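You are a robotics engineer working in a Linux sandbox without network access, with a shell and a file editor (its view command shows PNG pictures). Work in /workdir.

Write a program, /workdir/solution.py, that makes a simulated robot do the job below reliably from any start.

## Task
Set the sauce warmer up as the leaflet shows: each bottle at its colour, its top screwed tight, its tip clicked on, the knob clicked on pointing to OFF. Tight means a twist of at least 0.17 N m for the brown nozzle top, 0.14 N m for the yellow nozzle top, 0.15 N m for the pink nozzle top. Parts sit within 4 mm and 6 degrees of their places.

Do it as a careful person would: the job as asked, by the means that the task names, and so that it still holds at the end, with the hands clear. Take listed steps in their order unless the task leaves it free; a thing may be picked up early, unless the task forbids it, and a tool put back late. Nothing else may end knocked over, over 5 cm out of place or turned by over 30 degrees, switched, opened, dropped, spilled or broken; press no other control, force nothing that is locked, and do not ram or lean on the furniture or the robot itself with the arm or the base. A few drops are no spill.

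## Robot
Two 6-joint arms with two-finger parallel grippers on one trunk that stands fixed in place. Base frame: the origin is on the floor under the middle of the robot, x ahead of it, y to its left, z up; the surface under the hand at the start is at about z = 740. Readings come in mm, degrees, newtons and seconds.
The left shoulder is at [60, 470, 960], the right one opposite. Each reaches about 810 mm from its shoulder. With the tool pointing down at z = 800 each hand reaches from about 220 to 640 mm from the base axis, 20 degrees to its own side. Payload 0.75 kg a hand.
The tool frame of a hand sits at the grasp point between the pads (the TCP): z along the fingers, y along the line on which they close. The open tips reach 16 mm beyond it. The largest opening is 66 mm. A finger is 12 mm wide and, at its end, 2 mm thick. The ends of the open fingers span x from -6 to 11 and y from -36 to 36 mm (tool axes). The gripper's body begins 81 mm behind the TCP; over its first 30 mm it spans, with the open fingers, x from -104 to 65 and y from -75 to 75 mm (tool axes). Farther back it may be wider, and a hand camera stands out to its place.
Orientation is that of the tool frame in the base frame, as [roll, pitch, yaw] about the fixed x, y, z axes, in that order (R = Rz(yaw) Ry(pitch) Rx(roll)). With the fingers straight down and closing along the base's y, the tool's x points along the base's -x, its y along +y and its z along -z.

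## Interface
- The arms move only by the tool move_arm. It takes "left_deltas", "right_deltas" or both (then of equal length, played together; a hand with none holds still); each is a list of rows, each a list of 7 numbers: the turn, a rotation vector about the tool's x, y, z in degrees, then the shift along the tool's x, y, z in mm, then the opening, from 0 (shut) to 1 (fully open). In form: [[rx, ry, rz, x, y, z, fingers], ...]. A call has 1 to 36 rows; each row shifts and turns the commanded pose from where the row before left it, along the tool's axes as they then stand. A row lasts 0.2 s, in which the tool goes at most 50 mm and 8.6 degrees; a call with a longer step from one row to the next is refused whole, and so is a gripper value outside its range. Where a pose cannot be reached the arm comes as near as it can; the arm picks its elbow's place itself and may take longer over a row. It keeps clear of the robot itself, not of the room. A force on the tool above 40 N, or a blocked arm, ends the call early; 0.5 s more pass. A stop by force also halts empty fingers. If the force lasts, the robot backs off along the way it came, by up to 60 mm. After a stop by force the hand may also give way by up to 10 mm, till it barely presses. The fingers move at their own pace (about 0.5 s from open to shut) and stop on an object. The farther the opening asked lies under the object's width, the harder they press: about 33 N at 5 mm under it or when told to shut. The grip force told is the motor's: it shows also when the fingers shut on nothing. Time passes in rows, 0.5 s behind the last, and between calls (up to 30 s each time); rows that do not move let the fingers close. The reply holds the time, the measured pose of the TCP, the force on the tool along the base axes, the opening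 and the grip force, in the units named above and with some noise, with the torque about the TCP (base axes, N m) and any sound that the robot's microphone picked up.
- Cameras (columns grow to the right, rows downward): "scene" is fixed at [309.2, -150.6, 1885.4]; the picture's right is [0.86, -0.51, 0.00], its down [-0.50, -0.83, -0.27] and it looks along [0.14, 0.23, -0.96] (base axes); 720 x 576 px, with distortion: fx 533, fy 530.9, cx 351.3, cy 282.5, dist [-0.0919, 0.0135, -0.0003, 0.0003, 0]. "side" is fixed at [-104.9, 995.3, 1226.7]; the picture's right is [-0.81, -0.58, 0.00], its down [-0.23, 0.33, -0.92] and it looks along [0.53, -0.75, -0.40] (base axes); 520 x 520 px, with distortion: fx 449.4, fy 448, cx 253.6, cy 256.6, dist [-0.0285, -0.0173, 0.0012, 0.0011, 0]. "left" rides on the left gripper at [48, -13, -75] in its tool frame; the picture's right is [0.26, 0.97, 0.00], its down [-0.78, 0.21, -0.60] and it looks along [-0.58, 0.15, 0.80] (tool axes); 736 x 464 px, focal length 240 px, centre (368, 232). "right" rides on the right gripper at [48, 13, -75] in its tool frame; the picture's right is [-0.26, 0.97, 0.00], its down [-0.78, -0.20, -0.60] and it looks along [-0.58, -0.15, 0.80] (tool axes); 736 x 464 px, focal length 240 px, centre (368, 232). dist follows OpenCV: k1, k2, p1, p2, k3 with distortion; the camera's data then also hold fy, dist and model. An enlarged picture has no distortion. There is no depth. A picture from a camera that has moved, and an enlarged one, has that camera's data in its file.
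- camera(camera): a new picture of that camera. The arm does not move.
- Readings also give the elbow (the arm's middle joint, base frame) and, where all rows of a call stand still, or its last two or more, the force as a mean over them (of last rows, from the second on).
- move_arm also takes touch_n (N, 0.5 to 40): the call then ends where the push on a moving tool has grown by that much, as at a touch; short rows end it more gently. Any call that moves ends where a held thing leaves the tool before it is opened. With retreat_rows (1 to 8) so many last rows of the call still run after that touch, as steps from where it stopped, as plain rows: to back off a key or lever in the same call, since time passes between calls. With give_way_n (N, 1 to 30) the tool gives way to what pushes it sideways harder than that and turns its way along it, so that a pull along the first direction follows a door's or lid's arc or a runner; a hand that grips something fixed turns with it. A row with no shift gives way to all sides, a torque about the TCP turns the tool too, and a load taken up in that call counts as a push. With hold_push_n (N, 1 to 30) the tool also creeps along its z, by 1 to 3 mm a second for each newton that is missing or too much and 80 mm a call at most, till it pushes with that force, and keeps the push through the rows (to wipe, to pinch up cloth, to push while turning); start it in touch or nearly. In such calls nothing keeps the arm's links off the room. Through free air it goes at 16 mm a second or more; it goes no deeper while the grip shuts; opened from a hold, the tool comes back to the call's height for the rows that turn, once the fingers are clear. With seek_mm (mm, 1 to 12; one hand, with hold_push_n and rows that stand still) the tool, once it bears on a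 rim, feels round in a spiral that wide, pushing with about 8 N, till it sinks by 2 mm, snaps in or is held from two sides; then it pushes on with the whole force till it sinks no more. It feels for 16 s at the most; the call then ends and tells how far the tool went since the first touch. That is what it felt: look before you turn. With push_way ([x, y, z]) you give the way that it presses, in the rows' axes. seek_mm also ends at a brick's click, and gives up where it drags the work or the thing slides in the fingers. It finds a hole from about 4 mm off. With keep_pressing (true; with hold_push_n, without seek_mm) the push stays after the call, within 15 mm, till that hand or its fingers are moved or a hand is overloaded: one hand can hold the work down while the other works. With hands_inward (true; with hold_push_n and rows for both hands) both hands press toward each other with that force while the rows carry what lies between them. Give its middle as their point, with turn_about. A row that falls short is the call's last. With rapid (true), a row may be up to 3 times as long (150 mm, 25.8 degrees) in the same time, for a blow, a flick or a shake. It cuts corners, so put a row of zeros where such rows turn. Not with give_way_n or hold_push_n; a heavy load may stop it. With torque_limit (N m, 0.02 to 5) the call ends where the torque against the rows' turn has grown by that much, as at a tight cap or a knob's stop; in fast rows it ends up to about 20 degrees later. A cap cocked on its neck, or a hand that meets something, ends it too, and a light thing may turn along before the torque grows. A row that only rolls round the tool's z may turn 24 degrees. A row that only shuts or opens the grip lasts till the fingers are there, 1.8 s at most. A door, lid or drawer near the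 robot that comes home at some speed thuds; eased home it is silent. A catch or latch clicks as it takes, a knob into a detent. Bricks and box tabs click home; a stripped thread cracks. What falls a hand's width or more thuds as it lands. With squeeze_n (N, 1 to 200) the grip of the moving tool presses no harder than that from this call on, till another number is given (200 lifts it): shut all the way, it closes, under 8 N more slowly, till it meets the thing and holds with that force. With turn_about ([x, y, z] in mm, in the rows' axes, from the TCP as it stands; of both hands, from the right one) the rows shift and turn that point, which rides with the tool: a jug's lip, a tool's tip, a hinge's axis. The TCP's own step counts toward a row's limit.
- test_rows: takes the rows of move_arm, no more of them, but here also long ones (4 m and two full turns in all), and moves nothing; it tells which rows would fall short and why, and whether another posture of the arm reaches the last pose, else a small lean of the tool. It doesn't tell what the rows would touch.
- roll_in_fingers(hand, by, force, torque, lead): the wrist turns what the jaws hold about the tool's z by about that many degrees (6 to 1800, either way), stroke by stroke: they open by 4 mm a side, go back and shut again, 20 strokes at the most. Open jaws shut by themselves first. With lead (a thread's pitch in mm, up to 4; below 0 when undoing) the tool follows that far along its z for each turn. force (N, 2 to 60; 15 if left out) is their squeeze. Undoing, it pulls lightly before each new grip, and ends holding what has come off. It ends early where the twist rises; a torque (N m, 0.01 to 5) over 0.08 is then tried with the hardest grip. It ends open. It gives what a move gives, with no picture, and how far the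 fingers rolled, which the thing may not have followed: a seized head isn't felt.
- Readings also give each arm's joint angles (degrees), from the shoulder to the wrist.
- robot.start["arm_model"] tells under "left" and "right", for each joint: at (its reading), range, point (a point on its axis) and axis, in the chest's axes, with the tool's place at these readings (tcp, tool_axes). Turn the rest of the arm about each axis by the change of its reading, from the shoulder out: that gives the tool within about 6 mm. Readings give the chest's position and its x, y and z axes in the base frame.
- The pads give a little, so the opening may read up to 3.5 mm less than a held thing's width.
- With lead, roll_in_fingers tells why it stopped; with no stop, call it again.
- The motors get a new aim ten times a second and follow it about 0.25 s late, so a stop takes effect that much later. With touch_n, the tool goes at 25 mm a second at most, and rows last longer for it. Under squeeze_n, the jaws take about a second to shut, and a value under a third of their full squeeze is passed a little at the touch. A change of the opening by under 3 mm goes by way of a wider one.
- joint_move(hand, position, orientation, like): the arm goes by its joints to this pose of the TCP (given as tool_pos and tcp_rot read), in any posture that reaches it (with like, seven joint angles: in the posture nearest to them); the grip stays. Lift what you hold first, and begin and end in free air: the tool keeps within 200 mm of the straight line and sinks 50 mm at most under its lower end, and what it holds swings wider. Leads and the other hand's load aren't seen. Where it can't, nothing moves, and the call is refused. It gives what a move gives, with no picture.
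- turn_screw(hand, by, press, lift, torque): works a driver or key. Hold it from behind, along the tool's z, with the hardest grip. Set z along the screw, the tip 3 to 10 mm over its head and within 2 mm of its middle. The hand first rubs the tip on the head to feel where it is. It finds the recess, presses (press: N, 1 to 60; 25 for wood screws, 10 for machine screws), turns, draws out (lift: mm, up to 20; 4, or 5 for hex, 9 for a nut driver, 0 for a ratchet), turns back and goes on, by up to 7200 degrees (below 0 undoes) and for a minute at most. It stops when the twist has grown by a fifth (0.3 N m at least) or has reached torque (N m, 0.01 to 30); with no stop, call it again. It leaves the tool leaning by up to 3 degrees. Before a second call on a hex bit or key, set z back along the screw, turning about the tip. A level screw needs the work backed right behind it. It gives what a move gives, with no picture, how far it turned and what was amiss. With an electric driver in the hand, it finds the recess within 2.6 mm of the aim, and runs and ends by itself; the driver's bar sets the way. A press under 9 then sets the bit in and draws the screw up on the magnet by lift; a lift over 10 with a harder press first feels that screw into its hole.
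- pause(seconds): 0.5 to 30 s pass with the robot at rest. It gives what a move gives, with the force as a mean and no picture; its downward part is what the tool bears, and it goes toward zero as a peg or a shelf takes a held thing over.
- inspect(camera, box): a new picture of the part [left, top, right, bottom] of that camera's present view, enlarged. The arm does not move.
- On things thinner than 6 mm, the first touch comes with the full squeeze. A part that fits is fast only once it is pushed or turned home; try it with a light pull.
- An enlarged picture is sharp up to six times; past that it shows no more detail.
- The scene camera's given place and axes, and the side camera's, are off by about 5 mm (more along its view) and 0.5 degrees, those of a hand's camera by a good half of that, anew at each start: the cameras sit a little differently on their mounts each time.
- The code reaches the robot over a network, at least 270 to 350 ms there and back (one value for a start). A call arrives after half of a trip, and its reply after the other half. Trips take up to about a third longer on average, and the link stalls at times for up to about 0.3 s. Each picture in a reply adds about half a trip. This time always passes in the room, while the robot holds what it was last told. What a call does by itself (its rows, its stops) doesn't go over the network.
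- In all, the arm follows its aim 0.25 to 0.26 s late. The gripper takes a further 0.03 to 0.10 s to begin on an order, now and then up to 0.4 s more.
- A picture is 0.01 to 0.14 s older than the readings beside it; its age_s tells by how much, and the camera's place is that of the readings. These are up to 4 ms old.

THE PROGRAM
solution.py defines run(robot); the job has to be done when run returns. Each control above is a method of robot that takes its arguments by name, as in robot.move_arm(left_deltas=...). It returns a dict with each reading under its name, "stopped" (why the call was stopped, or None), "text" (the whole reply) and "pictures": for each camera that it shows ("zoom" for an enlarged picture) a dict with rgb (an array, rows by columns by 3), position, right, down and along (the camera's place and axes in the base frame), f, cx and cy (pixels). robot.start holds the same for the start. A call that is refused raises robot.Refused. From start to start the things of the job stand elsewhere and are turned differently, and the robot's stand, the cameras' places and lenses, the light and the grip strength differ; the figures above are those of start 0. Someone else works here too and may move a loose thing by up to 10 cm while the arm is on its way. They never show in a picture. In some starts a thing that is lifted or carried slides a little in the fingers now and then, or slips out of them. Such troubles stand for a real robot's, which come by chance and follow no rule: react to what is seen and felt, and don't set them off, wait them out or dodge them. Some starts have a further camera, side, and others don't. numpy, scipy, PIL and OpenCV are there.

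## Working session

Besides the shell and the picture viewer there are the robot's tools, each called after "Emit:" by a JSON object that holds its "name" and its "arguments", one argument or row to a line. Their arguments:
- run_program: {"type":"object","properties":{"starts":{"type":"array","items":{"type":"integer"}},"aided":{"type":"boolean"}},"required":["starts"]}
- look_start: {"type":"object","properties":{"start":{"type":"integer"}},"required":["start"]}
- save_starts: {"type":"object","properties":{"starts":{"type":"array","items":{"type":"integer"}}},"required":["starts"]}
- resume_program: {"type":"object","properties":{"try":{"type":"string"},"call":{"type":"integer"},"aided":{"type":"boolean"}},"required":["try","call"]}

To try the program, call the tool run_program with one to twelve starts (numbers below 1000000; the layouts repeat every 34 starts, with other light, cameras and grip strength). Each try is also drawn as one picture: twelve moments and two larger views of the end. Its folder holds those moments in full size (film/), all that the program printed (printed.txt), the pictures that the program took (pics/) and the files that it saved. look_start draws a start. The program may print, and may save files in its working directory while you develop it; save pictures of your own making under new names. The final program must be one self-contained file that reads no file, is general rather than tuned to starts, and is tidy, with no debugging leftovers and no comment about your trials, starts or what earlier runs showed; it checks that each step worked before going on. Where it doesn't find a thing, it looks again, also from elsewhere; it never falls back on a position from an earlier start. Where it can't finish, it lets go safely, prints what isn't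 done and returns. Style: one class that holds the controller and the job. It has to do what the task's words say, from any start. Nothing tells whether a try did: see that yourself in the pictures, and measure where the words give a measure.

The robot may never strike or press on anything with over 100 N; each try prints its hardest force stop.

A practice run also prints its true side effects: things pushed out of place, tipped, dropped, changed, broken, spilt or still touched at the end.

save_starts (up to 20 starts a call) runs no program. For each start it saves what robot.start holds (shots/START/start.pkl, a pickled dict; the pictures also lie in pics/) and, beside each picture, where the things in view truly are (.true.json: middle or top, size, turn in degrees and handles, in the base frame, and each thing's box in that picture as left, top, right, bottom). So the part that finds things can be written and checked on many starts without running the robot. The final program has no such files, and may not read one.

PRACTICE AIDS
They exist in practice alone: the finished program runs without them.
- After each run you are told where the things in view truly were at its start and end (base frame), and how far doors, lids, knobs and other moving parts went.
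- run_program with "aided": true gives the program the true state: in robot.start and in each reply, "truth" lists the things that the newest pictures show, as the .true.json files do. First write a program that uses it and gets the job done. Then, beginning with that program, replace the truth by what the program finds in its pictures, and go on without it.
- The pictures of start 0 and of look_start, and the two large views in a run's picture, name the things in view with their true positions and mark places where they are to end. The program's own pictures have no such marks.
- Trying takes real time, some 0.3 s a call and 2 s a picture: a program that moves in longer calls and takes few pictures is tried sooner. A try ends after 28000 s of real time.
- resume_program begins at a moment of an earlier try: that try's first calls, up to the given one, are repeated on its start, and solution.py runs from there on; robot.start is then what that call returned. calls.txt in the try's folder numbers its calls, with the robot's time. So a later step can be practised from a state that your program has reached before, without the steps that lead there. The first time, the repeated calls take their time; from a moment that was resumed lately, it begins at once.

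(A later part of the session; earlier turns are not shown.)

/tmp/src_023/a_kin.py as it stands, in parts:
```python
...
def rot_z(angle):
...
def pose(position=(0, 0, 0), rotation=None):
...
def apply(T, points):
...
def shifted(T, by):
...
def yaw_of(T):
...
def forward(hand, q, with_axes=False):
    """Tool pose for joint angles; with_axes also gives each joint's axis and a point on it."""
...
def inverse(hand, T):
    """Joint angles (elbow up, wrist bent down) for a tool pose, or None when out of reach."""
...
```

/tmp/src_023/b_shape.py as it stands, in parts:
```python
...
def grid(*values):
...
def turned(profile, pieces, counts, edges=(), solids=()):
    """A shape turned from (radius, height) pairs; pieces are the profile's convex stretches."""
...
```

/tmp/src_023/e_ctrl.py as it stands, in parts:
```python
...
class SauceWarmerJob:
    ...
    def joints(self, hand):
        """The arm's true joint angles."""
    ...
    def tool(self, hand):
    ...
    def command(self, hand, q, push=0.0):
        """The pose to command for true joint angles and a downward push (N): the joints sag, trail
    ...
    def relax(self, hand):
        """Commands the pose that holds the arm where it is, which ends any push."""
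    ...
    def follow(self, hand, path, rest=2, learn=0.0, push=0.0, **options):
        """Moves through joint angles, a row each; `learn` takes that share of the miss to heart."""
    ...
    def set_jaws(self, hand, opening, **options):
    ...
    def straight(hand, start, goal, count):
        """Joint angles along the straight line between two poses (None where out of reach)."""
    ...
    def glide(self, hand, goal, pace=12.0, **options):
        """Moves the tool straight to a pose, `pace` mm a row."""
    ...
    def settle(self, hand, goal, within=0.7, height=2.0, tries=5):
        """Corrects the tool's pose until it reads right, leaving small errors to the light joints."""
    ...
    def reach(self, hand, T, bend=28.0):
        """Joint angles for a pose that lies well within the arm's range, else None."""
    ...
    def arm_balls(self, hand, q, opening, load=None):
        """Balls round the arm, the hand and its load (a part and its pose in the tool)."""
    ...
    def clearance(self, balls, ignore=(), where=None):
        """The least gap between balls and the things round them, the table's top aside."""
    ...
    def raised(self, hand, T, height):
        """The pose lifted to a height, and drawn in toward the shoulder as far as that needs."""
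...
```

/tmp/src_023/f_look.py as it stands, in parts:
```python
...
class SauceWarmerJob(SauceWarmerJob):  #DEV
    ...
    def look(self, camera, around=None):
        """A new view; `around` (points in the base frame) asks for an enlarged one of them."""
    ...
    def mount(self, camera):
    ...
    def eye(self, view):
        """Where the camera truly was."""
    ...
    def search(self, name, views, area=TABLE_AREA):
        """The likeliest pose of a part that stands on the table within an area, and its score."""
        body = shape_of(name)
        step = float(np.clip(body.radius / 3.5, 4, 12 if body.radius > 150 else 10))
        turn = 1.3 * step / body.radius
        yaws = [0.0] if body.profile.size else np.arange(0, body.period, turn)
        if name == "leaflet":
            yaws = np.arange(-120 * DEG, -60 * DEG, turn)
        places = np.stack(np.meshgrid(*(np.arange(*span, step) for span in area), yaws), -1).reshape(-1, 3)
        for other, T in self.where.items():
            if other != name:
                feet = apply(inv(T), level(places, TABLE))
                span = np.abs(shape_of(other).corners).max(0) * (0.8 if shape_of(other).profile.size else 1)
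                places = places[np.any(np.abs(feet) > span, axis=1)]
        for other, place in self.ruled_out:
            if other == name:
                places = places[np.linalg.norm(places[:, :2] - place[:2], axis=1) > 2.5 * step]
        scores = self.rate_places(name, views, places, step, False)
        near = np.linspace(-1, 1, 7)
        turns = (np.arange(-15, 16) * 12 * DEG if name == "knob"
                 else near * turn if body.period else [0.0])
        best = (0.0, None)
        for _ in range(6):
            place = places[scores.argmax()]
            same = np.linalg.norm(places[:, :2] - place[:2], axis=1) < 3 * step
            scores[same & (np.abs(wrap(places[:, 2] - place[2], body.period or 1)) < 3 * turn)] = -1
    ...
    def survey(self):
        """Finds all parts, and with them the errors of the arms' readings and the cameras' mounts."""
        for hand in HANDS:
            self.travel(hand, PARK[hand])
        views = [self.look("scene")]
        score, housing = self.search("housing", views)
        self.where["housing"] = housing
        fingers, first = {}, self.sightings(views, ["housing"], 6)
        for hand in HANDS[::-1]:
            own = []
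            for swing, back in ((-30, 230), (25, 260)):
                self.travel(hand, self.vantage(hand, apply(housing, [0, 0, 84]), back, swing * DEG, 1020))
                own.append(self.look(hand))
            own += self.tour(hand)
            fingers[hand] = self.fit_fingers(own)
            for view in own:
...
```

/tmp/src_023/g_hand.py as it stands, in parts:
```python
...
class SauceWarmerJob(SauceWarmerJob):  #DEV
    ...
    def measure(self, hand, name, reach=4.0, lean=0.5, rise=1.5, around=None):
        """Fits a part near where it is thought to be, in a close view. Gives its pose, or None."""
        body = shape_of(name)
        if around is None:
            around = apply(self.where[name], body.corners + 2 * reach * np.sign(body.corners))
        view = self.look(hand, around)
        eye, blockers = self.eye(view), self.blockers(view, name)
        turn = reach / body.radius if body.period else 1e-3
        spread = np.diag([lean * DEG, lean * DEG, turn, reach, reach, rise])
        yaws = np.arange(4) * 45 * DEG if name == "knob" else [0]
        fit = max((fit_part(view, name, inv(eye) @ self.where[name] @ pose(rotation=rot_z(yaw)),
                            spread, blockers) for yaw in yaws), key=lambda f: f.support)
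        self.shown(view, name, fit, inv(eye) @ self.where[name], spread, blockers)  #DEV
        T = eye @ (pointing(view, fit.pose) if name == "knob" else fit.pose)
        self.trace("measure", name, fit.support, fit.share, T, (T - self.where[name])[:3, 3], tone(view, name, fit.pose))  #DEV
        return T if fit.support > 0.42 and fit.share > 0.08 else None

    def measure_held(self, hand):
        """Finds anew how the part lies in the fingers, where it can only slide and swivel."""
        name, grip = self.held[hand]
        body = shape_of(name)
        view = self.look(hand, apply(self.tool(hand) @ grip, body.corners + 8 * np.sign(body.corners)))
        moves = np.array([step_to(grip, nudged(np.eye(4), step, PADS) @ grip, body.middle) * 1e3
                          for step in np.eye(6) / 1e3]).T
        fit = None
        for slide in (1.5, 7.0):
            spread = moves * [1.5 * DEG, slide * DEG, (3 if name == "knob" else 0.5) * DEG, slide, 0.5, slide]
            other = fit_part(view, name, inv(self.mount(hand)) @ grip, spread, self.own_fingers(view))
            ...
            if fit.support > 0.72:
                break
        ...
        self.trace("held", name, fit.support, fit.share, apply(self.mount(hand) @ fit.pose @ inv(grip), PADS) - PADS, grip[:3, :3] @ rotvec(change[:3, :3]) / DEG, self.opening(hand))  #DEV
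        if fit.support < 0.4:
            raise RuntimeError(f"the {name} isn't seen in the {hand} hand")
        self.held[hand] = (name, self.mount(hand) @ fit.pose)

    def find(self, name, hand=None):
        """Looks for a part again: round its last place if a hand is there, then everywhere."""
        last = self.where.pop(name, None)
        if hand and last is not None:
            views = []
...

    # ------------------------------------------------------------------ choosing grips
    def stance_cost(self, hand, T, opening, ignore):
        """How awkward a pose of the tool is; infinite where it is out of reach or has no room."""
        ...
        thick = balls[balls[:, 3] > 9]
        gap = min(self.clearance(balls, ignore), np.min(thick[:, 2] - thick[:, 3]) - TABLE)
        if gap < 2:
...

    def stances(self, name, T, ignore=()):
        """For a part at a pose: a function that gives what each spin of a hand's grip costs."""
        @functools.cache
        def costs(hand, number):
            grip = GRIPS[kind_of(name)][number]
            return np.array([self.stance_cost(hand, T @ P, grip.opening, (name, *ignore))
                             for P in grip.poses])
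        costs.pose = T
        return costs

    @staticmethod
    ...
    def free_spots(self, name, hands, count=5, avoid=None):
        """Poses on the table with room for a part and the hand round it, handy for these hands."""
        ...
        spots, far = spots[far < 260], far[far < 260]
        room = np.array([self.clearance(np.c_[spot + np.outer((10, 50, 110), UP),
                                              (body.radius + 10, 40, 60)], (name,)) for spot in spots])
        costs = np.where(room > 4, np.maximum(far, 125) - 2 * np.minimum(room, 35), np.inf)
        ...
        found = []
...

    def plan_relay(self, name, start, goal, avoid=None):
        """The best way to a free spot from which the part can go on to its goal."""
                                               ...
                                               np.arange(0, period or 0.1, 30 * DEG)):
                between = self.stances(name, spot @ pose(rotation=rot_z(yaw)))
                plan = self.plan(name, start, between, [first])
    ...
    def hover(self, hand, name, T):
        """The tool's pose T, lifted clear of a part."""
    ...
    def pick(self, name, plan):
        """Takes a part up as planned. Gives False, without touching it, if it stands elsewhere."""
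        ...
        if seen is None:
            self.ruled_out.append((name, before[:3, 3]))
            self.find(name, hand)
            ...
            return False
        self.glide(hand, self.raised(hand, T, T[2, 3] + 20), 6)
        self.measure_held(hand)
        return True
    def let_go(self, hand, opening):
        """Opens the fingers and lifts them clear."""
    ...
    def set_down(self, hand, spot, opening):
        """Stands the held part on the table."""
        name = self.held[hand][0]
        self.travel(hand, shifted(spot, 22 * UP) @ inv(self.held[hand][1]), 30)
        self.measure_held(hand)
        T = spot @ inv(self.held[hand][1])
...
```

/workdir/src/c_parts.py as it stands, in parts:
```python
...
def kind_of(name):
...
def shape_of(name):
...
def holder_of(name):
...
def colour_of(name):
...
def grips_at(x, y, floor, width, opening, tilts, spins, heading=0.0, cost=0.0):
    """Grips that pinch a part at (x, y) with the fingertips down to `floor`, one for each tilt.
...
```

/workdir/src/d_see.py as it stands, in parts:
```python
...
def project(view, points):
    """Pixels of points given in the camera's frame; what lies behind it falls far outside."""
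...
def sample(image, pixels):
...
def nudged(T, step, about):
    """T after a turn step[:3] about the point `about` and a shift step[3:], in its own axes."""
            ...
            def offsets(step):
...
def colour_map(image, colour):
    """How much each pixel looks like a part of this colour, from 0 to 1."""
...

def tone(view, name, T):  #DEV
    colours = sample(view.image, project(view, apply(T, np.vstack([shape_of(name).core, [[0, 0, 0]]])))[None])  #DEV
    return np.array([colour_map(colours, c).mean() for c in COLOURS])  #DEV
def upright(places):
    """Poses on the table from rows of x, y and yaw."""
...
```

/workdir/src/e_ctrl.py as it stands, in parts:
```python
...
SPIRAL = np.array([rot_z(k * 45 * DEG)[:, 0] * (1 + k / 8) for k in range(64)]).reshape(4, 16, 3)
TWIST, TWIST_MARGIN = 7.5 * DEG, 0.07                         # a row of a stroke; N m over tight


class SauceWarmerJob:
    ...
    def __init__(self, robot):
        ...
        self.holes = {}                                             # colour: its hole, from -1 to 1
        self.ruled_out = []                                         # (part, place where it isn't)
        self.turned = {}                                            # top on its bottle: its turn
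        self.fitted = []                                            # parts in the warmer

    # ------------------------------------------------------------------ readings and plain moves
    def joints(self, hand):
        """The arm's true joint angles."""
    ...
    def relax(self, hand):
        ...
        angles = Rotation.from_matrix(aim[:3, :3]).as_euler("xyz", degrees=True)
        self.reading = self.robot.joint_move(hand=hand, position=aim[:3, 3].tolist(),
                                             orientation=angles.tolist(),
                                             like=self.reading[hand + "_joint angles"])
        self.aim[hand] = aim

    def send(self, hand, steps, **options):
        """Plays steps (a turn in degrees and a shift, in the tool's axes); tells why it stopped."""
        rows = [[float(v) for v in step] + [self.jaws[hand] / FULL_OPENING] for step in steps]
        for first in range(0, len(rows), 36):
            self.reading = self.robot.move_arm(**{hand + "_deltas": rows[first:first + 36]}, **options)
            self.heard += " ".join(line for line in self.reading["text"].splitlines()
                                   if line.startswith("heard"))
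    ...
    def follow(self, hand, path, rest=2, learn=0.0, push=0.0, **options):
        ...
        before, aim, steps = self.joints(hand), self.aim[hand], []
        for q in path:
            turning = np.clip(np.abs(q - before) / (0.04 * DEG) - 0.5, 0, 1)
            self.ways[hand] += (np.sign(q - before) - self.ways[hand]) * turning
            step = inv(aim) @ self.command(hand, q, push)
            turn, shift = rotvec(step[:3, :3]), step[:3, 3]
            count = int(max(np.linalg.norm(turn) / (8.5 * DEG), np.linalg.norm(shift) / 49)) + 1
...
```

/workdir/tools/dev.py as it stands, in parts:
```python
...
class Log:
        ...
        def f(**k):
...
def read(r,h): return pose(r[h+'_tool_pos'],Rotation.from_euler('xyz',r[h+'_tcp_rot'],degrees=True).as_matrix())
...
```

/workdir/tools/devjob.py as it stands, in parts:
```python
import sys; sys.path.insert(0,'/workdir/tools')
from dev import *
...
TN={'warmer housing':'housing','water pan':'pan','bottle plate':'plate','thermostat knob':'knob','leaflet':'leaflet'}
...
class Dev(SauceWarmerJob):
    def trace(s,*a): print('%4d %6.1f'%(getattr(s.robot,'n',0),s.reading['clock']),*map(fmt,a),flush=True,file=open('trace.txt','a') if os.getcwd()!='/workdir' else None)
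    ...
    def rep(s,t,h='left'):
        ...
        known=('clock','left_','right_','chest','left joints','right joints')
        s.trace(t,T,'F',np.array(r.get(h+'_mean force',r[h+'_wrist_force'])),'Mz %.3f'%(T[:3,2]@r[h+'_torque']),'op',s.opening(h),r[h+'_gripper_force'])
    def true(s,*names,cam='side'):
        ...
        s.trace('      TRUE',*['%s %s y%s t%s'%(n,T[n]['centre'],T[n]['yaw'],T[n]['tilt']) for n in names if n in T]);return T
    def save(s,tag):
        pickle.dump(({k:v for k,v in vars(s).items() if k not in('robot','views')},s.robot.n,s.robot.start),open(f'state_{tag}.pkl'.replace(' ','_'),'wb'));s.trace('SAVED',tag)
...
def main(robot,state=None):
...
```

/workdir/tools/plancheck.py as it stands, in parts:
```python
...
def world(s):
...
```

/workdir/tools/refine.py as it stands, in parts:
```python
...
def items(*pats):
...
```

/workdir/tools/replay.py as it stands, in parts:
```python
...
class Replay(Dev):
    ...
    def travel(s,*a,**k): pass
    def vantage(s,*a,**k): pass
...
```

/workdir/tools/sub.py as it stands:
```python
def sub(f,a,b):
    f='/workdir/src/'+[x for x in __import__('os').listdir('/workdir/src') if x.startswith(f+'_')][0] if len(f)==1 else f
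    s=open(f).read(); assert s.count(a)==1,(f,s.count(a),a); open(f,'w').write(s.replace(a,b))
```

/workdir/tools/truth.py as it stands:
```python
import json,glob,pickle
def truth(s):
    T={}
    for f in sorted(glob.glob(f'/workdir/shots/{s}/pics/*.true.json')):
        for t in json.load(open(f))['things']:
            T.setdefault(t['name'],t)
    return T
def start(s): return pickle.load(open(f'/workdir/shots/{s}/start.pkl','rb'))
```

```bash
cd /workdir && cat > /tmp/e2.py <<'EOF'
import sys; sys.path.insert(0,'/workdir/tools')
from sub import sub
sub('d','''def tone(view, name, T):  #DEV
    colours = sample(view.image, project(view, apply(T, np.vstack([shape_of(name).core, [[0, 0, 0]]])))[None])  #DEV
    return np.array([colour_map(colours, c).mean() for c in COLOURS])  #DEV
''','''def other_colour(view, name, T):
    """Whether what stands at T shows another of the three colours than this part's."""
    if colour_of(name) not in COLOURS:
        return False
    pixels = sample(view.image, project(view, apply(T, shape_of(name).core))[None])
    tones = {colour: colour_map(pixels, colour).mean() for colour in COLOURS}
    return max(tones.values()) > tones[colour_of(name)] + 0.5


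''')
sub('e','TWIST, TWIST_MARGIN = 7.5 * DEG, 0.07 ','TWIST, TWIST_MARGIN = 7.5 * DEG, 0.05 ')
sub('e','''        self.turned = {}                                            # top on its bottle: its turn
        self.fitted = []                                            # parts in the warmer
''','''        self.fitted = []                                            # parts in the warmer
        self.turned = {}                                            # top not yet tight: its turn
        self.retrying = False
''')
sub('e','''        self.reading = self.robot.joint_move(hand=hand, position=aim[:3, 3].tolist(),
                                             orientation=angles.tolist(),
                                             like=self.reading[hand + "_joint angles"])
        self.aim[hand] = aim
''','''        try:
            self.reading = self.robot.joint_move(hand=hand, position=aim[:3, 3].tolist(),
                                                 orientation=angles.tolist(),
                                                 like=self.reading[hand + "_joint angles"])
            self.aim[hand] = aim
        except self.robot.Refused as refusal:  #DEV
            self.trace("   NOTE relax refused", refusal)  #DEV
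#KEEP        except self.robot.Refused:
            if self.aim[hand] is None:
                self.aim[hand] = forward(hand, self.joints(hand) - self.offsets[hand])
''')
sub('e','''        for q in path:
            turning =''','''        for q, force in zip(path, np.broadcast_to(push, len(path))):
            turning =''')
sub('e','self.command(hand, q, push)\n','self.command(hand, q, force)\n')
sub('f','''        for other, T in self.where.items():
            if other != name:
                feet''','''        for other, T in self.where.items():
            if other != name and other not in self.fitted:
                feet''')
sub('f','''        for other, place in self.ruled_out:
            if other == name:
                places = places[np.linalg.norm(places[:, :2] - place[:2], axis=1) > 2.5 * step]
''','''        misses = np.zeros(len(places))
        for other, place in self.missed:
            misses += (other == name) & (np.linalg.norm(places[:, :2] - place[:2], axis=1) < 2.5 * step)
        places = places[misses < 2]
''')
sub('e','''        self.ruled_out = []                                         # (part, place where it isn't)''',
'''        self.missed = []                                            # (part, place where it wasn't)''')
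sub('f','''        views = [self.look("scene")]
        score, housing = self.search("housing", views)
        self.where["housing"] = housing
''','''        for outward in (0, 90, 180):
            views = [self.look("scene")]
            score, housing = self.search("housing", views)
            if score > 0.25:
                break
            for hand, side in zip(HANDS, (1, -1)):
                self.glide(hand, shifted(PARK[hand], (0, side * (outward + 90), 0)), 30)
        else:
            raise RuntimeError("the warmer is nowhere to be seen")
        self.where = {"housing": housing}
''')
g=open('/workdir/src/g_hand.py').read()
sub('g',''', (T - self.where[name])[:3, 3], tone(view, name, fit.pose))  #DEV
        return T if fit.support > 0.42 and fit.share > 0.08 else None
''',''', (T - self.where[name])[:3, 3], "OTHER COLOUR" * int(other_colour(view, name, fit.pose)))  #DEV
        if fit.support < 0.42 or fit.share < 0.08 or other_colour(view, name, fit.pose):
            return None
        return T
''')
sub('g','''        """Finds anew how the part lies in the fingers, where it can only slide and swivel."""''',
'''        """Finds anew how the part lies in the fingers, where it can only slide and swivel. Tells
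        whether it was seen there."""''')
sub('g','''        if fit.support < 0.4:
            raise RuntimeError(f"the {name} isn't seen in the {hand} hand")
        self.held[hand] = (name, self.mount(hand) @ fit.pose)
''','''        if fit.support > 0.4:
            self.held[hand] = (name, self.mount(hand) @ fit.pose)
        return fit.support > 0.4

    def check_held(self, hand):
        if not self.measure_held(hand):
            raise RuntimeError(f"the {self.held[hand][0]} isn't seen in the {hand} hand")
''')
sub('g','def stance_cost(self, hand, T, opening, ignore):','def stance_cost(self, hand, T, opening, ignore, where=None):')
sub('g','self.clearance(balls, ignore), np','self.clearance(balls, ignore, where), np')
sub('g','''    def stances(self, name, T, ignore=()):
        """For a part at a pose: a function that gives what each spin of a hand's grip costs."""
        @functools.cache
        def costs(hand, number):
            grip = GRIPS[kind_of(name)][number]
            return np.array([self.stance_cost(hand, T @ P, grip.opening, (name, *ignore))
                             for P in grip.poses])
        costs.pose = T
        return costs
''','''    def stances(self, name, T, where=None):
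        """For a part at a pose: a function that gives what each spin of a hand's grip costs."""
        ignore = ("plate", "pan") if name == "plate" else (name,)

        @functools.cache
        def costs(hand, number):
            grip = GRIPS[kind_of(name)][number]
            return np.array([self.stance_cost(hand, T @ P, grip.opening, ignore, where)
                             for P in grip.poses])
        costs.pose = T
        return costs

    def seat(self, name, where=None):
        """Where a part belongs, upright under the mouth of what holds it."""
        _, at, depth = SEATS[kind_of(name)]
        holder = (where or self.where)[holder_of(name)]
        hole = HOLE_PITCH * self.holes[colour_of(name)] if kind_of(name) == "bottle" else 0
        return pose(apply(holder, np.add(at, (hole, 0, depth))) - depth * UP, rot_z(yaw_of(holder)))

    def outlook(self, name):
        """The poses of all things when it is this part's turn, and of those still loose as well."""
        where = dict(self.where)
        for other in PARTS[:PARTS.index(name)]:
            if other not in self.fitted:
                if other in where:
                    where["loose " + other] = where[other]
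                where[other] = self.seat(other, where)
        return where

    def goal_stances(self, name):
        where = self.outlook(name)
        return self.stances(name, self.seat(name, where), where)

    def effort(self, name, where=None):
        """How hard it is to take a part from where it stands."""
        stances = self.stances(name, self.where[name], where)
        return self.plan(name, stances, stances).cost
''')
sub('g','''        room = np.array([self.clearance(np.c_[spot + np.outer((10, 50, 110), UP),
                                              (body.radius + 10, 40, 60)], (name,)) for spot in spots])''',
'''        where, radii = self.outlook(name), (body.radius + 10, 40, 60)
        room = np.array([self.clearance(np.c_[spot + np.outer((10, 50, 110), UP), radii], (name,), where)
                         for spot in spots])''')
sub('g','between = self.stances(name, spot @ pose(rotation=rot_z(yaw)))','between = self.stances(name, spot @ pose(rotation=rot_z(yaw)), self.outlook(name))')
sub('g','self.ruled_out.append','self.missed.append')
sub('g','''        self.glide(hand, self.raised(hand, T, T[2, 3] + 20), 6)
        self.measure_held(hand)''','''        self.glide(hand, self.raised(hand, T, T[2, 3] + 20), 6)
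        self.check_held(hand)''')
sub('g','''@ inv(self.held[hand][1]), 30)
        self.measure_held(hand)''','''@ inv(self.held[hand][1]), 30)
        self.check_held(hand)''')
open('/workdir/src/g_hand.py','a').write('''
    def put_aside(self, hand):
        """Stands the held part on the free spot that its present grip suits best."""
        name, grip = self.held[hand]
        opening = min(self.opening(hand) + 20, FULL_OPENING)
        spots = [spot @ pose(rotation=rot_z(k * 15 * DEG))
                 for spot in self.free_spots(name, [hand]) for k in range(24)]
        costs = [self.stance_cost(hand, spot @ inv(grip), opening, (name,)) for spot in spots]
        if min(costs, default=np.inf) == np.inf:
            raise RuntimeError(f"there is no room to put the {name} down")
        self.set_down(hand, spots[np.argmin(costs)], opening)

    def move_aside(self, name, avoid=None):
        """Takes a loose part to a free spot; tells whether that could be done."""
        for _ in range(4):
            plan = self.plan_relay(name, self.stances(name, self.where[name]), self.goal_stances(name), avoid)
            self.trace("aside", name, plan.cost, *([plan.hand, plan.take, plan.goal] if plan.cost < np.inf else []))  #DEV
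            if plan.cost == np.inf:
                break
            if self.pick(name, plan):
                self.set_down(plan.hand, plan.goal, plan.grip.opening)
                return True
        return False

    def loose(self):
        return [name for name in PARTS if name in self.where and name not in self.fitted]

    def clear_ahead(self):
        """Moves aside the parts that the filled warmer would put out of reach."""
        for name in self.loose():
            later = self.effort(name, self.outlook(name))
            if later > 9 and self.effort(name) < later - 3:
                self.move_aside(name)

    def fetch(self, name):
        """Takes a part in a grip that serves to fit it, by way of a free spot where that helps."""
        relayed = False
        for _ in range(8):
            if name not in self.where:
                self.find(name)
            start, goal = self.stances(name, self.where[name]), self.goal_stances(name)
            plan = self.plan(name, start, goal)
            plan.final = True
            if plan.cost > (30 if relayed else 7):
                plan = min(plan, self.plan_relay(name, start, goal), key=lambda p: p.cost - 2 * p.final)
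            self.trace("plan", name, plan.cost, *([plan.hand, plan.final, plan.take, plan.goal] if plan.cost < np.inf else []))  #DEV
            if plan.cost == np.inf:
                at = self.where[name][:3, 3]
                near = sorted((np.linalg.norm(self.where[other][:3, 3] - at), other)
                              for other in self.loose() if other != name)
                if not any(self.move_aside(other, at) for gap, other in near if gap < 150):
                    raise RuntimeError(f"no hand can get at the {name} or its place")
            elif self.pick(name, plan):
                if plan.final:
                    return plan
                self.set_down(plan.hand, plan.goal, plan.grip.opening)
                relayed = True
        raise RuntimeError(f"the {name} could not be picked up")
''')
EOF
python3 /tmp/e2.py && cat > src/h_job.py <<'EOF'
from g_hand import *  #DEV
class SauceWarmerJob(SauceWarmerJob):  #DEV

    # ------------------------------------------------------------------ putting a part in its place
    def find_warmer(self):
        """Measures the housing with a free hand; what is fitted in it has moved along with it."""
        hand = min(HANDS, key=lambda h: np.linalg.norm(self.where["housing"][:3, 3] - SHOULDER[h]))
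        for swing in (-40, 30, -10):
            before = self.where["housing"]
            self.jaws[hand] = FULL_OPENING
            self.travel(hand, self.vantage(hand, apply(before, WELL), 170, swing * DEG))
            seen = self.measure(hand, "housing", 3.0, 0.4, 1.2)
            if seen is None:
                self.find("housing", hand)
            else:
                self.where["housing"] = seen
            if np.abs(apply(self.where["housing"], SHAFT) - apply(before, SHAFT)).max() > 3:
                for name in self.fitted:
                    self.where[name] = self.where["housing"] @ inv(before) @ self.where[name]
            if seen is not None:
                return hand
        raise RuntimeError("the warmer can't be made out")

    def look_at_seat(self, hand, name):
        """Measures again what the held part goes into, as far as the hand's camera sees it."""
        holder, depth = holder_of(name), SEATS[kind_of(name)][2]
        around = apply(self.seat(name), grid((-70, 70), (-70, 70), (depth,))) if name == "knob" else None
        seen = self.measure(hand, holder, 2.0, 0.4, 1.0, around)
        if seen is None and not self.retrying and name not in ("pan", "plate"):
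            raise RuntimeError(f"the {holder} isn't where it was")
        if seen is not None and name not in ("pan", "plate"):
            self.where[holder] = seen

    def lower(self, hand, q, shifts, **options):
        """Shifts the held part from where joint angles q put it: down by the shoulder alone and
        sideways by the light joints, so that the others' friction doesn't lead it astray."""
        T, axes, points = forward(hand, q, True)
        J = np.cross(axes, (T @ self.held[hand][1])[:3, 3] - points).T
        turns = np.c_[np.linalg.pinv(J * [1, 1, 0, 1, 1, 0])[:, :2], np.eye(6)[1] / J[2, 1]]
        return self.follow(hand, q + np.array(shifts) @ turns.T, **options)

    def enter(self, hand, mouth):
        """Sets the held part into a mouth at this height, circling on the rim until it sinks."""
        feet = shape_of(self.held[hand][0]).corners * [1, 1, 0]

        def height():
            return apply(self.tool(hand) @ self.held[hand][1], feet)[:, 2].max()

        q, start = self.joints(hand), height()
        self.ways[hand][:] = 0
        stopped = self.lower(hand, q, np.outer(np.arange(1, 6) / 5, (mouth - 7 - start) * UP))
        for circles in (*SPIRAL, None):
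            self.measure_held(hand)
            self.rep(f"sunk {mouth - height():.1f} off {((self.tool(hand) @ self.held[hand][1]) - self.seat(self.held[hand][0]))[:2, 3]}", hand)  #DEV
            if mouth - height() > 3.8 or "snap" in self.heard:
                return True
            if stopped or circles is None:
                return False
            stopped = self.lower(hand, q, circles + (height() - 6 - start) * UP, rest=0)

    def press_home(self, hand, name, goal):
        """Takes a part that has entered its seat all the way down; tells whether it got there."""
        placed = self.tool(hand) @ self.held[hand][1]
        q, left = self.joints(hand), placed[2, 3] - goal[2, 3]
        if kind_of(name) in ("tip", "knob"):
            for push in (3, 8, 13, 18):
                if "snap" in self.heard or self.lower(hand, q, [-left * UP] * 2, push=(push - 2.5, push)):
                    break
                self.rep(f"click {push} {((self.tool(hand) @ self.held[hand][1]) - goal)[:3, 3]}", hand)  #DEV
            return "snap" in self.heard
        if left > 10:
            T = pose([*placed[:2, 3], goal[2, 3] - 4], goal[:3, :3])
            self.glide(hand, T @ inv(self.held[hand][1]), 5)
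        else:
            self.lower(hand, q, [-left * UP], push=4)
        self.rep(f"home {((self.tool(hand) @ self.held[hand][1]) - goal)[:3, 3]}", hand)  #DEV
        return (self.tool(hand) @ self.held[hand][1])[2, 3] < goal[2, 3] + 8

    def insert(self, hand, name, spin):
        """Lowers the held part into its seat, turned by `spin`, and presses it home."""
        kind = kind_of(name)
        depth = SEATS[kind][2]
        for offset in TRIALS:
            self.check_held(hand)
            self.look_at_seat(hand, name)
            goal = self.seat(name) @ spin
            above = shifted(goal, offset + (depth + 4) * UP) @ inv(self.held[hand][1])
            self.glide(hand, above, 5, learn=0.5)
            self.settle(hand, above, 0.7, 2.5)
            self.heard = ""
            if self.enter(hand, goal[2, 3] + depth) and self.press_home(hand, name, goal):
                return
            self.relax(hand)
            self.glide(hand, shifted(self.tool(hand), 12 * UP), 4, rest=0)
            self.glide(hand, self.raised(hand, above, above[2, 3] + LOOK_GAP[kind]))
        raise RuntimeError(f"the {name} doesn't go in")

    def sits(self, hand, name, goal, swings=(None, -50, 40)):
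        """Looks, from several sides if need be, whether a part sits at its goal; notes where it is."""
        body = shape_of(name)
        top = body.height * UP
        self.where[name] = goal
        self.set_jaws(hand, FULL_OPENING)
        for swing in swings:
            if swing is not None:
                self.travel(hand, self.vantage(hand, apply(goal, top), 60, swing * DEG))
            seen = self.measure(hand, name, 2.5, 1.5, 2.0)
            if seen is not None:
                off = apply(seen, body.corners) - apply(goal, body.corners)
                self.trace("seated", name, off.mean(0), off[:, 2].max(), yaw_of(inv(goal) @ seen) / DEG)  #DEV
                if (np.linalg.norm(off.mean(0)[:2]) < 7 and off[:, 2].max() < 4
                        and abs(yaw_of(inv(goal) @ seen)) < 5 * DEG):
                    shift = np.clip(apply(seen, top) - apply(goal, top), (-7, -7, -1), (7, 7, 1))
                    self.where[name] = pose(goal[:3, 3] + shift, rot_z(yaw_of(seen)))
                    return True
        return False

    def check_seated(self, hand, name, **options):
        """Where a part doesn't sit right, notes how it lies so that it is fitted anew. A top that
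        lies on its neck may stay, since screwing draws it straight."""
        goal = self.seat(name)
        if self.sits(hand, name, goal, **options):
            return
        self.where[name] = shifted(goal, min(SEATS[kind_of(name)][2], 12) / 2 * UP)
        seen = self.measure(hand, name, 6, 5, 5)
        if seen is not None and name in self.turned:
            self.where[name] = goal
            return
        self.fitted.remove(name)
        self.turned.pop(name, None)
        self.where[name] = seen
        if seen is None:
            del self.where[name]
        raise RuntimeError(f"the {name} doesn't sit in its place")

    def place(self, name):
        """Fetches a part and puts it in its place."""
        kind = kind_of(name)
        plan = self.fetch(name)
        hand, spin = plan.hand, inv(self.seat(name)) @ plan.goal
        T = plan.goal @ inv(self.held[hand][1])
        self.travel(hand, self.raised(hand, T, T[2, 3] + SEATS[kind][2] + LOOK_GAP[kind]), 30)
        self.insert(hand, name, spin)
        self.fitted.append(name)
        if kind == "top":
            self.turned[name] = 0.0
        self.relax(hand)
        self.let_go(hand, min(plan.grip.opening, plan.grip.width + 14))
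        self.check_seated(hand, name)

    # ------------------------------------------------------------------ screwing
    def plan_stroke(self, name):
        """The hand, and its poses in a top's frame, for a long clockwise stroke with little tilt."""
        best = (0, None, None)
        for grip, hand in itertools.product(GRIPS["top"], HANDS):
            out = self.where[name][:3, 3] - SHOULDER[hand]
            headings = math.atan2(out[1], out[0]) - yaw_of(self.where[name]) - np.arange(-20, 21) * TWIST
            poses = [pose(rotation=rot_z(heading)) @ grip.poses[0] for heading in headings]
            clear = [self.stance_cost(hand, self.where[name] @ P, grip.opening, (name, holder_of(name)))
                     < np.inf and self.reach(hand, self.where[name] @ P, 26) is not None for P in poses]
            for good, run in itertools.groupby(zip(clear, poses), lambda pair: pair[0]):
                run = [P for _, P in run]
                worth = good * (len(run) - 3) / (1 + 2 * grip.cost)
                if worth > best[0]:
                    best = (worth, hand, run)
        if not best[0]:
            raise RuntimeError(f"no hand can turn the {name}")
        return best[1:]

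    def turn(self, hand, name, stroke, push):
        """One stroke on a top, pressing it down. Tells why it stopped and how hard the arm bore down."""
        def sunk(rows):
            shares = np.minimum((self.turned[name] + TWIST * np.array([0, rows])) / THREAD_TURN, 1)
            return shifted(self.where[name], THREAD_DEPTH * (shares[0] - shares[1]) * UP)

        self.glide(hand, self.where[name] @ stroke[0], 6, learn=0.5)
        self.settle(hand, self.where[name] @ stroke[0], 1.3, 1.5, 3)
        self.set_jaws(hand, 0)
        if abs(self.opening(hand) + 1 - GRIPS["top"][0].width) > 3:
            raise RuntimeError(f"the fingers missed the {name}")
        path = np.array([inverse(hand, sunk(k) @ P) for k, P in enumerate(stroke)])
        path += self.joints(hand) - path[0]
        rows = np.arange(-3, len(path))
        self.ways[hand][1:3] = 1
        stopped = self.follow(hand, path[np.maximum(rows, 0)], push=push * np.minimum(rows / 3 + 1, 1),
                              torque_limit=TIGHT[colour_of(name)] + TWIST_MARGIN)
        force = np.linalg.norm(self.reading[hand + "_wrist_force"])
        reached = int(np.argmin(np.abs(path[:, 5] - self.joints(hand)[5])))
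        self.where[name] = sunk(reached)
        self.turned[name] += reached * TWIST
        self.rep(f"turned {self.turned[name] / DEG:.0f} push {push:.0f} {(self.tool(hand) - self.where[name] @ stroke[reached])[:3, 3]}", hand)  #DEV
        self.relax(hand)
        self.set_jaws(hand, STROKE_OPENING)
        self.follow(hand, [inverse(hand, shifted(self.where[name], 2 * UP) @ P) for P in stroke[reached::-1]])
        return stopped or "", force

    def screw(self, name):
        """Turns a top home, pressing down so that its bottle stands firm, until the twist asked for
        has been met twice."""
        hand, stroke = self.plan_stroke(name)
        sweep = (len(stroke) - 1) * TWIST
        self.trace("stroke", hand, len(stroke), stroke[0])  #DEV
        self.thread(name)  #DEV
        self.jaws[hand] = STROKE_OPENING
        self.travel(hand, self.hover(hand, name, self.where[name] @ stroke[0]))
        firm, met = 12.0, 0
        for _ in range(math.ceil(1.6 * THREAD_TURN / sweep) + 6):
            ending = met or self.turned[name] + sweep > 0.92 * THREAD_TURN
            stopped, force = self.turn(hand, name, stroke, firm if ending else 4.0)
            self.thread(name)  #DEV
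            if "torque" in stopped:
                met += 1
            elif stopped:
                firm -= 2.5
            elif ending:
                firm += np.clip((33 - force) / 2, -1, 3)
            if met >= (2 if self.turned[name] > 0.92 * THREAD_TURN else 4):
                break
        self.glide(hand, self.hover(hand, name, self.tool(hand)), 8)
        if met < 2 or not self.sits(hand, name, shifted(self.seat(name), -THREAD_DEPTH * UP)):
            self.turned[name] = THREAD_TURN / 2
            self.where[name] = shifted(self.seat(name), -THREAD_DEPTH / 2 * UP)
            raise RuntimeError(f"the {name} doesn't get tight")
        del self.turned[name]

    # ------------------------------------------------------------------ the job
    def undone(self):
        return [name for name in PARTS if name not in self.fitted or name in self.turned]

    def next_part(self):
        """The next part in the leaflet's order; of those in one step, one that is easy to take."""
        step = [name for name in self.undone() if kind_of(name) == kind_of(self.undone()[0])]
        return next(itertools.chain(self.turned, (name for name in step if name in self.where
                                                  and self.effort(name) < 9), step))

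    def assemble(self):
        """Does what is left of the job, and looks over the parts that were clicked on."""
        if not self.holes:
            self.survey()
            self.save("survey")  #DEV
        hand = self.find_warmer()
        while self.undone():
            if len(self.fitted) < 3:
                self.clear_ahead()
            name = self.next_part()
            if name not in self.fitted:
                self.place(name)
                self.save(name)  #DEV
            if name in self.turned:
                self.screw(name)
                self.save("tight " + name)  #DEV
            self.retrying = False
        for name in PARTS[-4:]:
            self.check_seated(hand, name, swings=(0, -50, 40))

    def free_hands(self):
        """Ends any push, lifts the hands clear and puts down what they still hold."""
        for hand in HANDS:
            if np.linalg.norm((self.tool(hand) - PARK[hand])[:3, 3]) < 60:
                continue
            self.relax(hand)
            if hand in self.held and not self.measure_held(hand) and self.opening(hand) < 4:
                name, grip = self.held.pop(hand)
                self.trace("LOST", name, self.tool(hand) @ grip)  #DEV
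            if hand in self.held:
                self.put_aside(hand)
            else:
                self.set_jaws(hand, self.opening(hand) + 14)
                T = self.tool(hand)
                self.glide(hand, self.raised(hand, T, T[2, 3] + 50), 8)

    def work(self):
        """Does the job, beginning again after a mishap until one step has failed several times."""
        mishaps = []
        while mishaps.count(self.undone()) < 4 and len(mishaps) < 14:
            try:
                if self.retrying:
                    self.free_hands()
                self.assemble()
                break
            except (RuntimeError, self.robot.Refused) as mishap:
                print(f"Trouble: {mishap}.")
                self.failed()  #DEV
                mishaps.append(self.undone())
                self.retrying, self.missed = True, []
        for _ in range(3):
            try:
                self.free_hands()
                for hand in HANDS:
                    self.travel(hand, PARK[hand])
                break
            except (RuntimeError, self.robot.Refused) as mishap:
                print(f"Trouble: {mishap}.")
        for name in self.undone():
            print(f"Not done: the {name} isn't {'tight' if name in self.turned else 'fitted'}.")


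def run(robot):
    SauceWarmerJob(robot).work()
EOF
cat > /tmp/e3.py <<'EOF'
import sys; sys.path.insert(0,'/workdir/tools')
from sub import sub
sub('e','''# a row of a stroke; N m over tight
''','''# a row of a stroke; N m over tight
STROKE_OPENING = 52.0
''')
sub('g','''        last = self.where.pop(name, None)
        if hand and last is not None:''','''        last = self.where.get(name)
        if hand and last is not None:''')
sub('/workdir/tools/devjob.py','''    def save(s,tag):''','''    def failed(s):
        import traceback;s.trace('FAILED',' < '.join('%s:%d'%(f.name,f.lineno) for f in traceback.extract_tb(sys.exc_info()[2])[::-1]),sys.exc_info()[1]);s.save('failed%d'%s.robot.n)
    def thread(s,name):
        if 'truth' not in s.robot.r.start: return
        T={TN.get(t['name']):t for t in s.robot.camera(camera='left').get('truth',[])}
        if name in T and holder_of(name) in T:
            a=T[holder_of(name)]['yaw']-T[name]['yaw'];z=vars(s).setdefault('zero',{}).setdefault(name,a)
            s.trace('      THREAD %.0f bottle yaw %.0f'%((a-z+30)%360-30,T[holder_of(name)]['yaw']),T[name]['centre'],T[name]['tilt'])
    def save(s,tag):''')
EOF
python3 /tmp/e3.py; cat > solution.py <<'EOF'
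import sys; sys.path.insert(0,'/workdir/tools')
from devjob import *
def run(robot): main(robot)
EOF
python3 -m pyflakes src/*.py 2>/dev/null | grep -v "may be undefined\|unable to detect\|imported but unused"; cat > /tmp/t4.py <<'EOF'
import sys; sys.path.insert(0,'/workdir/tools')
from plancheck import *
for s in map(int,sys.argv[1:]):
    j=world(s);t=time.time();out=[]
    for stage in range(3):
        for name in j.loose():
            later=j.effort(name,j.outlook(name))
            if later>9:
                now=j.effort(name);out.append('%d:%s %.0f/%.0f'%(stage,name,now,later))
                if now<later-3:
                    p=j.plan_relay(name,j.stances(name,j.where[name]),j.goal_stances(name));out.append('-> %.0f'%p.cost)
                    if p.cost<np.inf: j.where[name]=p.goal
        n=j.next_part();j.where[n]=j.seat(n);j.fitted.append(n)
    print(s,*out,'%.0fs'%(time.time()-t),flush=True)
EOF
python3 /tmp/t4.py $(seq 0 16) > /tmp/o1 & python3 /tmp/t4.py $(seq 17 33); wait; cat /tmp/o1
```

```text
17 0:brown bottle 13/13 1:brown bottle 13/13 2:brown bottle 13/13 2s
18 0:pink tip inf/inf 1:pink tip inf/inf 2:pink tip inf/inf 3s
19 2s
20 2s
21 2s
22 2s
23 2s
24 0:yellow tip inf/inf 1:yellow tip inf/inf 2:yellow tip inf/inf 2s
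25 3s
26 2s
27 2s
28 3s
29 2s
30 0:brown tip inf/inf 0:pink tip inf/inf 1:brown tip inf/inf 1:pink tip inf/inf 2:brown tip inf/inf 2:pink tip inf/inf 2s
31 0:brown tip inf/inf 0:pink tip inf/inf 1:brown tip inf/inf 1:pink tip inf/inf 2:brown tip inf/inf 2:pink tip inf/inf 2s
32 2s
33 2s
0 2s
1 0:brown tip inf/inf 1:brown tip inf/inf 2:brown tip inf/inf 2s
2 3s
3 0:brown tip inf/inf 1:brown tip inf/inf 2:brown tip inf/inf 2s
4 0:yellow bottle inf/inf 1:yellow bottle inf/inf 2:yellow bottle inf/inf 2s
5 3s
6 0:yellow tip inf/inf 1:yellow tip inf/inf 2:yellow tip inf/inf 2s
7 2s
8 0:brown tip inf/inf 1:brown tip inf/inf 2:brown tip inf/inf 2s
9 0:pink tip inf/inf 1:pink tip inf/inf 2:pink tip inf/inf 2s
10 0:pink tip inf/inf 1:pink tip inf/inf 2:pink tip inf/inf 2s
11 0:pink tip inf/inf 1:pink tip inf/inf 2:pink tip inf/inf 2s
12 2s
13 0:pink bottle 13/13 1:pink bottle 13/13 2:pink bottle 13/13 2s
14 3s
15 2s
16 0:yellow tip inf/inf 0:pink tip inf/inf 1:yellow tip inf/inf 1:pink tip inf/inf 2:yellow tip inf/inf 2:pink tip inf/inf 2s
```

```bash
cd /workdir && cat > /tmp/t5.py <<'EOF'
import sys; sys.path.insert(0,'/workdir/tools')
from plancheck import *
for s,n in ((8,'brown tip'),(10,'pink tip'),(11,'pink tip'),(18,'pink tip'),(31,'brown tip'),(31,'pink tip')):
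    j=world(s);T=j.where[n]
    print(s,n,T[:2,3],'dist',[int(np.linalg.norm((T[:3,3]-SHOULDER[h])[:2])) for h in HANDS],'in housing',apply(inv(j.where['housing']),T[:3,3])[:2],'leaflet',apply(inv(j.where['leaflet']),T[:3,3])[:2],'alone %.1f'%j.effort(n,{n:T}),
      'fixed only %.1f'%j.effort(n,{k:j.where[k] for k in('housing','leaflet')}),
      {k:round(j.effort(n,{a:b for a,b in j.where.items() if a!=k}),1) for k in j.where if k!=n and j.effort(n,{a:b for a,b in j.where.items() if a!=k})<99})
EOF
python3 /tmp/t5.py; python3 tools/mont.py view/m.png 2 0.9 shots/{8,10,18,31}/pics/*scene.png
```

```text
8 brown tip [582.  22.] dist [687, 717] in housing [ 48.5 105.7] leaflet [  87.3 -133.5] alone 4.5 fixed only inf {'housing': np.float64(4.9)}Traceback (most recent call last):
  File "/tmp/t5.py", line 5, in <module>
    print(s,n,T[:2,3],'dist',[int(np.linalg.norm((T[:3,3]-SHOULDER[h])[:2])) for h in HANDS],'in housing',apply(inv(j.where['housing']),T[:3,3])[:2],'leaflet',apply(inv(j.where['leaflet']),T[:3,3])[:2],'alone %.1f'%j.effort(n,{n:T}),
                                                                                                                                                                         ~~~~~~~^^^^^^^^^^^
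KeyError: 'leaflet'
```

View /workdir/view/m.png

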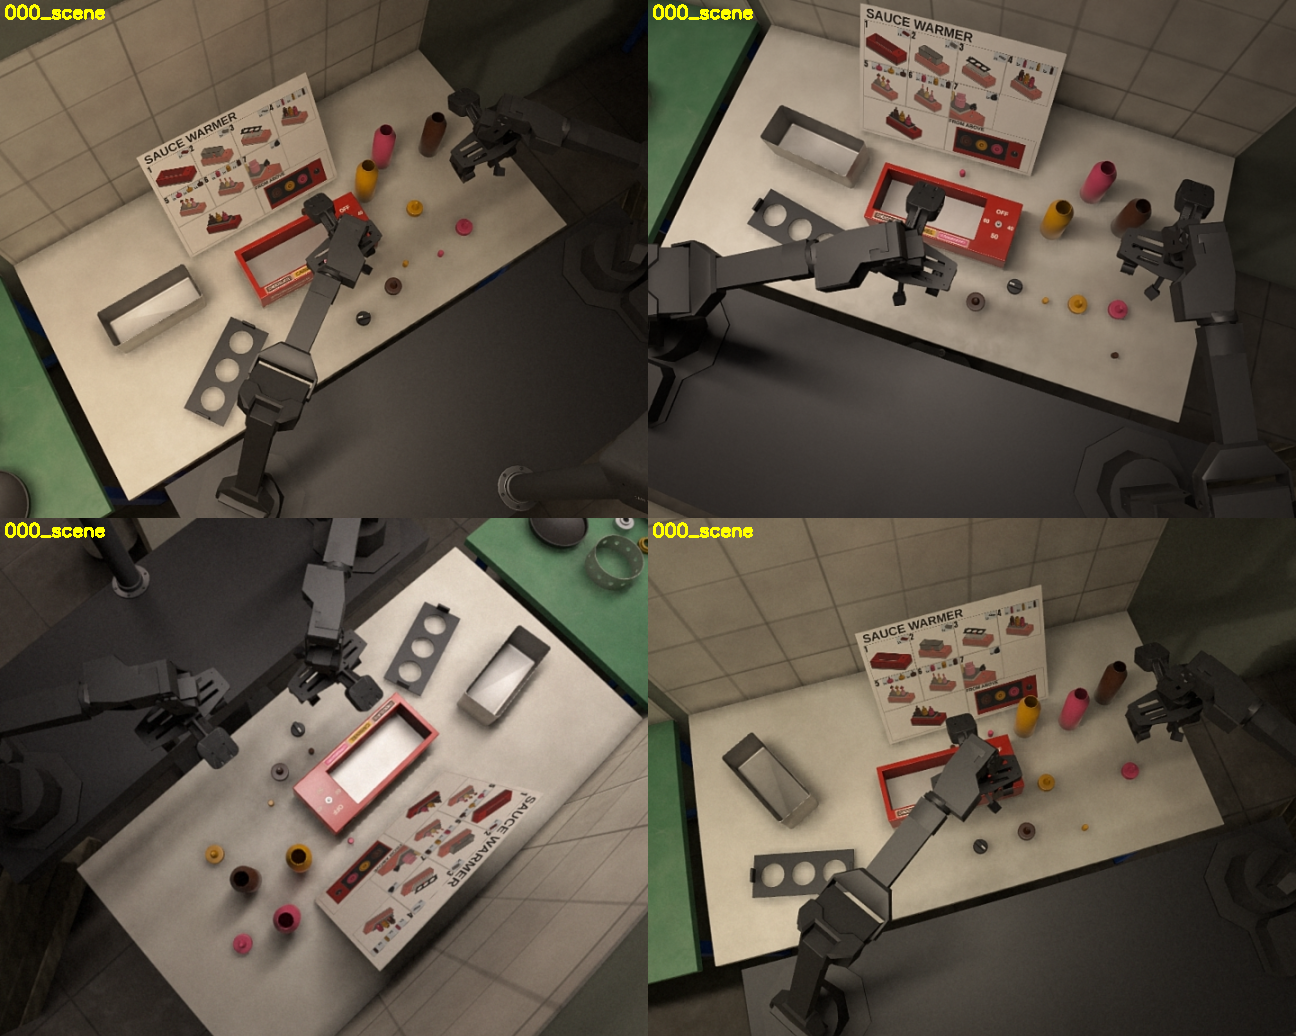

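```bash
cd /workdir && cat > /tmp/t5.py <<'EOF'
import sys; sys.path.insert(0,'/workdir/tools')
from plancheck import *
for s,n in ((8,'brown tip'),(10,'pink tip'),(11,'pink tip'),(18,'pink tip'),(31,'brown tip'),(31,'pink tip'),(1,'brown tip'),(3,'brown tip'),(6,'yellow tip'),(9,'pink tip'),(16,'yellow tip'),(16,'pink tip'),(24,'yellow tip'),(30,'brown tip'),(30,'pink tip')):
    j=world(s);T=j.where[n];W={k:j.where[k] for k in('housing','leaflet') if k in j.where}
    print(s,n,T[:2,3],'dist',[int(np.linalg.norm((T[:3,3]-SHOULDER[h])[:2])) for h in HANDS],'in housing',apply(inv(j.where['housing']),T[:3,3])[:2],'leaflet',apply(inv(j.where['leaflet']),T[:3,3])[:2] if 'leaflet' in W else '','alone %.1f'%j.effort(n,{n:T}),'fixed only %.1f'%j.effort(n,W))
    if j.effort(n,W)<99: continue
    for rolls,floor,bend in (([0],5,20),([0],9,12),([-20,-10,0,10,20],9,12)):
        best=(-99,)
        for tilt in range(-40,41,4):
            g=grips_at(0,0,floor,13.5,24,[tilt],48)[0]
            for P in g.poses:
              for r in rolls:
                for h in HANDS:
                    X=T@nudged(P,np.r_[r*DEG,0,0,0,0,0],PADS);q=j.reach(h,X,bend)
                    if q is None: continue
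                    best=max(best,(round(float(j.clearance(j.arm_balls(h,q,24),(),W)),1),h,tilt,r,round(yaw_of(X)/DEG),round(q[5]/DEG)))
        print('    ',floor,bend,best)
EOF
python3 /tmp/t5.py
```

```text
8 brown tip [582.  22.] dist [687, 717] in housing [ 48.5 105.7] leaflet [  87.3 -133.5] alone 4.5 fixed only inf
     5 20 (-14.0, 'left', 32, 0, 150, -19)
     9 12 (-14.0, 'left', 32, 0, 150, -19)
     9 12 (-11.3, 'left', 24, 20, 158, -1)
10 pink tip [592.  39.] dist [684, 736] in housing [  1. 122.] leaflet  alone 4.6 fixed only inf
     5 20 (-9.2, 'left', 32, 0, 112, 45)
     9 12 (-8.4, 'left', 32, 0, 112, 45)
     9 12 (-4.8, 'left', -20, -20, -8, 160)
11 pink tip [652. 152.] dist [672, 858] in housing [ 60.2 114.7] leaflet  alone 3.8 fixed only inf
     5 20 (-9.6, 'left', 24, 0, 172, -28)
     9 12 (-9.2, 'left', 24, 0, 172, -28)
     9 12 (-3.2, 'left', 20, 10, 172, -17)
18 pink tip [570. -28.] dist [712, 674] in housing [136.7  95.6] leaflet [  62.5 -131.3] alone 4.1 fixed only inf
     5 20 (-8.7, 'right', -40, 0, 82, 107)
     9 12 (-8.7, 'right', -40, 0, 82, 107)
     9 12 (-4.8, 'right', -40, -10, 97, 94)
31 brown tip [565.  59.] dist [651, 731] in housing [31. 95.] leaflet [ -66.2 -154.7] alone 3.5 fixed only inf
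     5 20 (-13.2, 'left', 24, 0, 165, -35)
     9 12 (-12.1, 'left', -20, 0, 0, 131)
     9 12 (-7.8, 'left', 4, 20, -172, -37)
31 pink tip [578. -41.] dist [727, 672] in housing [131. 108.] leaflet [  34.4 -147. ] alone 3.9 fixed only inf
     5 20 (-6.1, 'right', 40, 0, -98, -74)
     9 12 (-6.1, 'right', 40, 0, -98, -73)
     9 12 (0.2, 'right', -40, -20, 112, 77)
1 brown tip [529.  18.] dist [651, 676] in housing [198.7  60.3] leaflet  alone 3.5 fixed only 5.0
3 brown tip [ 679. -161.] dist [883, 691] in housing [289.5 177.4] leaflet [242.5 -28.8] alone 4.5 fixed only 6.9
6 yellow tip [ 588. -152.] dist [815, 616] in housing [262.9  74.8] leaflet [ 243.9 -107.8] alone 2.2 fixed only 2.8
9 pink tip [510. -15.] dist [661, 639] in housing [232.1  -1.1] leaflet [ 177.5 -219.3] alone 2.8 fixed only 2.9
16 yellow tip [ 651. -194.] dist [888, 652] in housing [409.2  69. ] leaflet [384. -73.] alone 3.6 fixed only 3.6
16 pink tip [599. -38.] dist [740, 690] in housing [246.5  44.9] leaflet [ 228. -125.] alone 4.6 fixed only 4.7
24 yellow tip [513.  89.] dist [591, 719] in housing [132.  97.] leaflet  alone 1.5 fixed only 8.2
30 brown tip [560. -34.] dist [709, 663] in housing [187.8  -9.6] leaflet  alone 3.6 fixed only 5.3
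30 pink tip [ 628. -130.] dist [826, 661] in housing [286.1  55. ] leaflet  alone 3.6 fixed only 3.6
```

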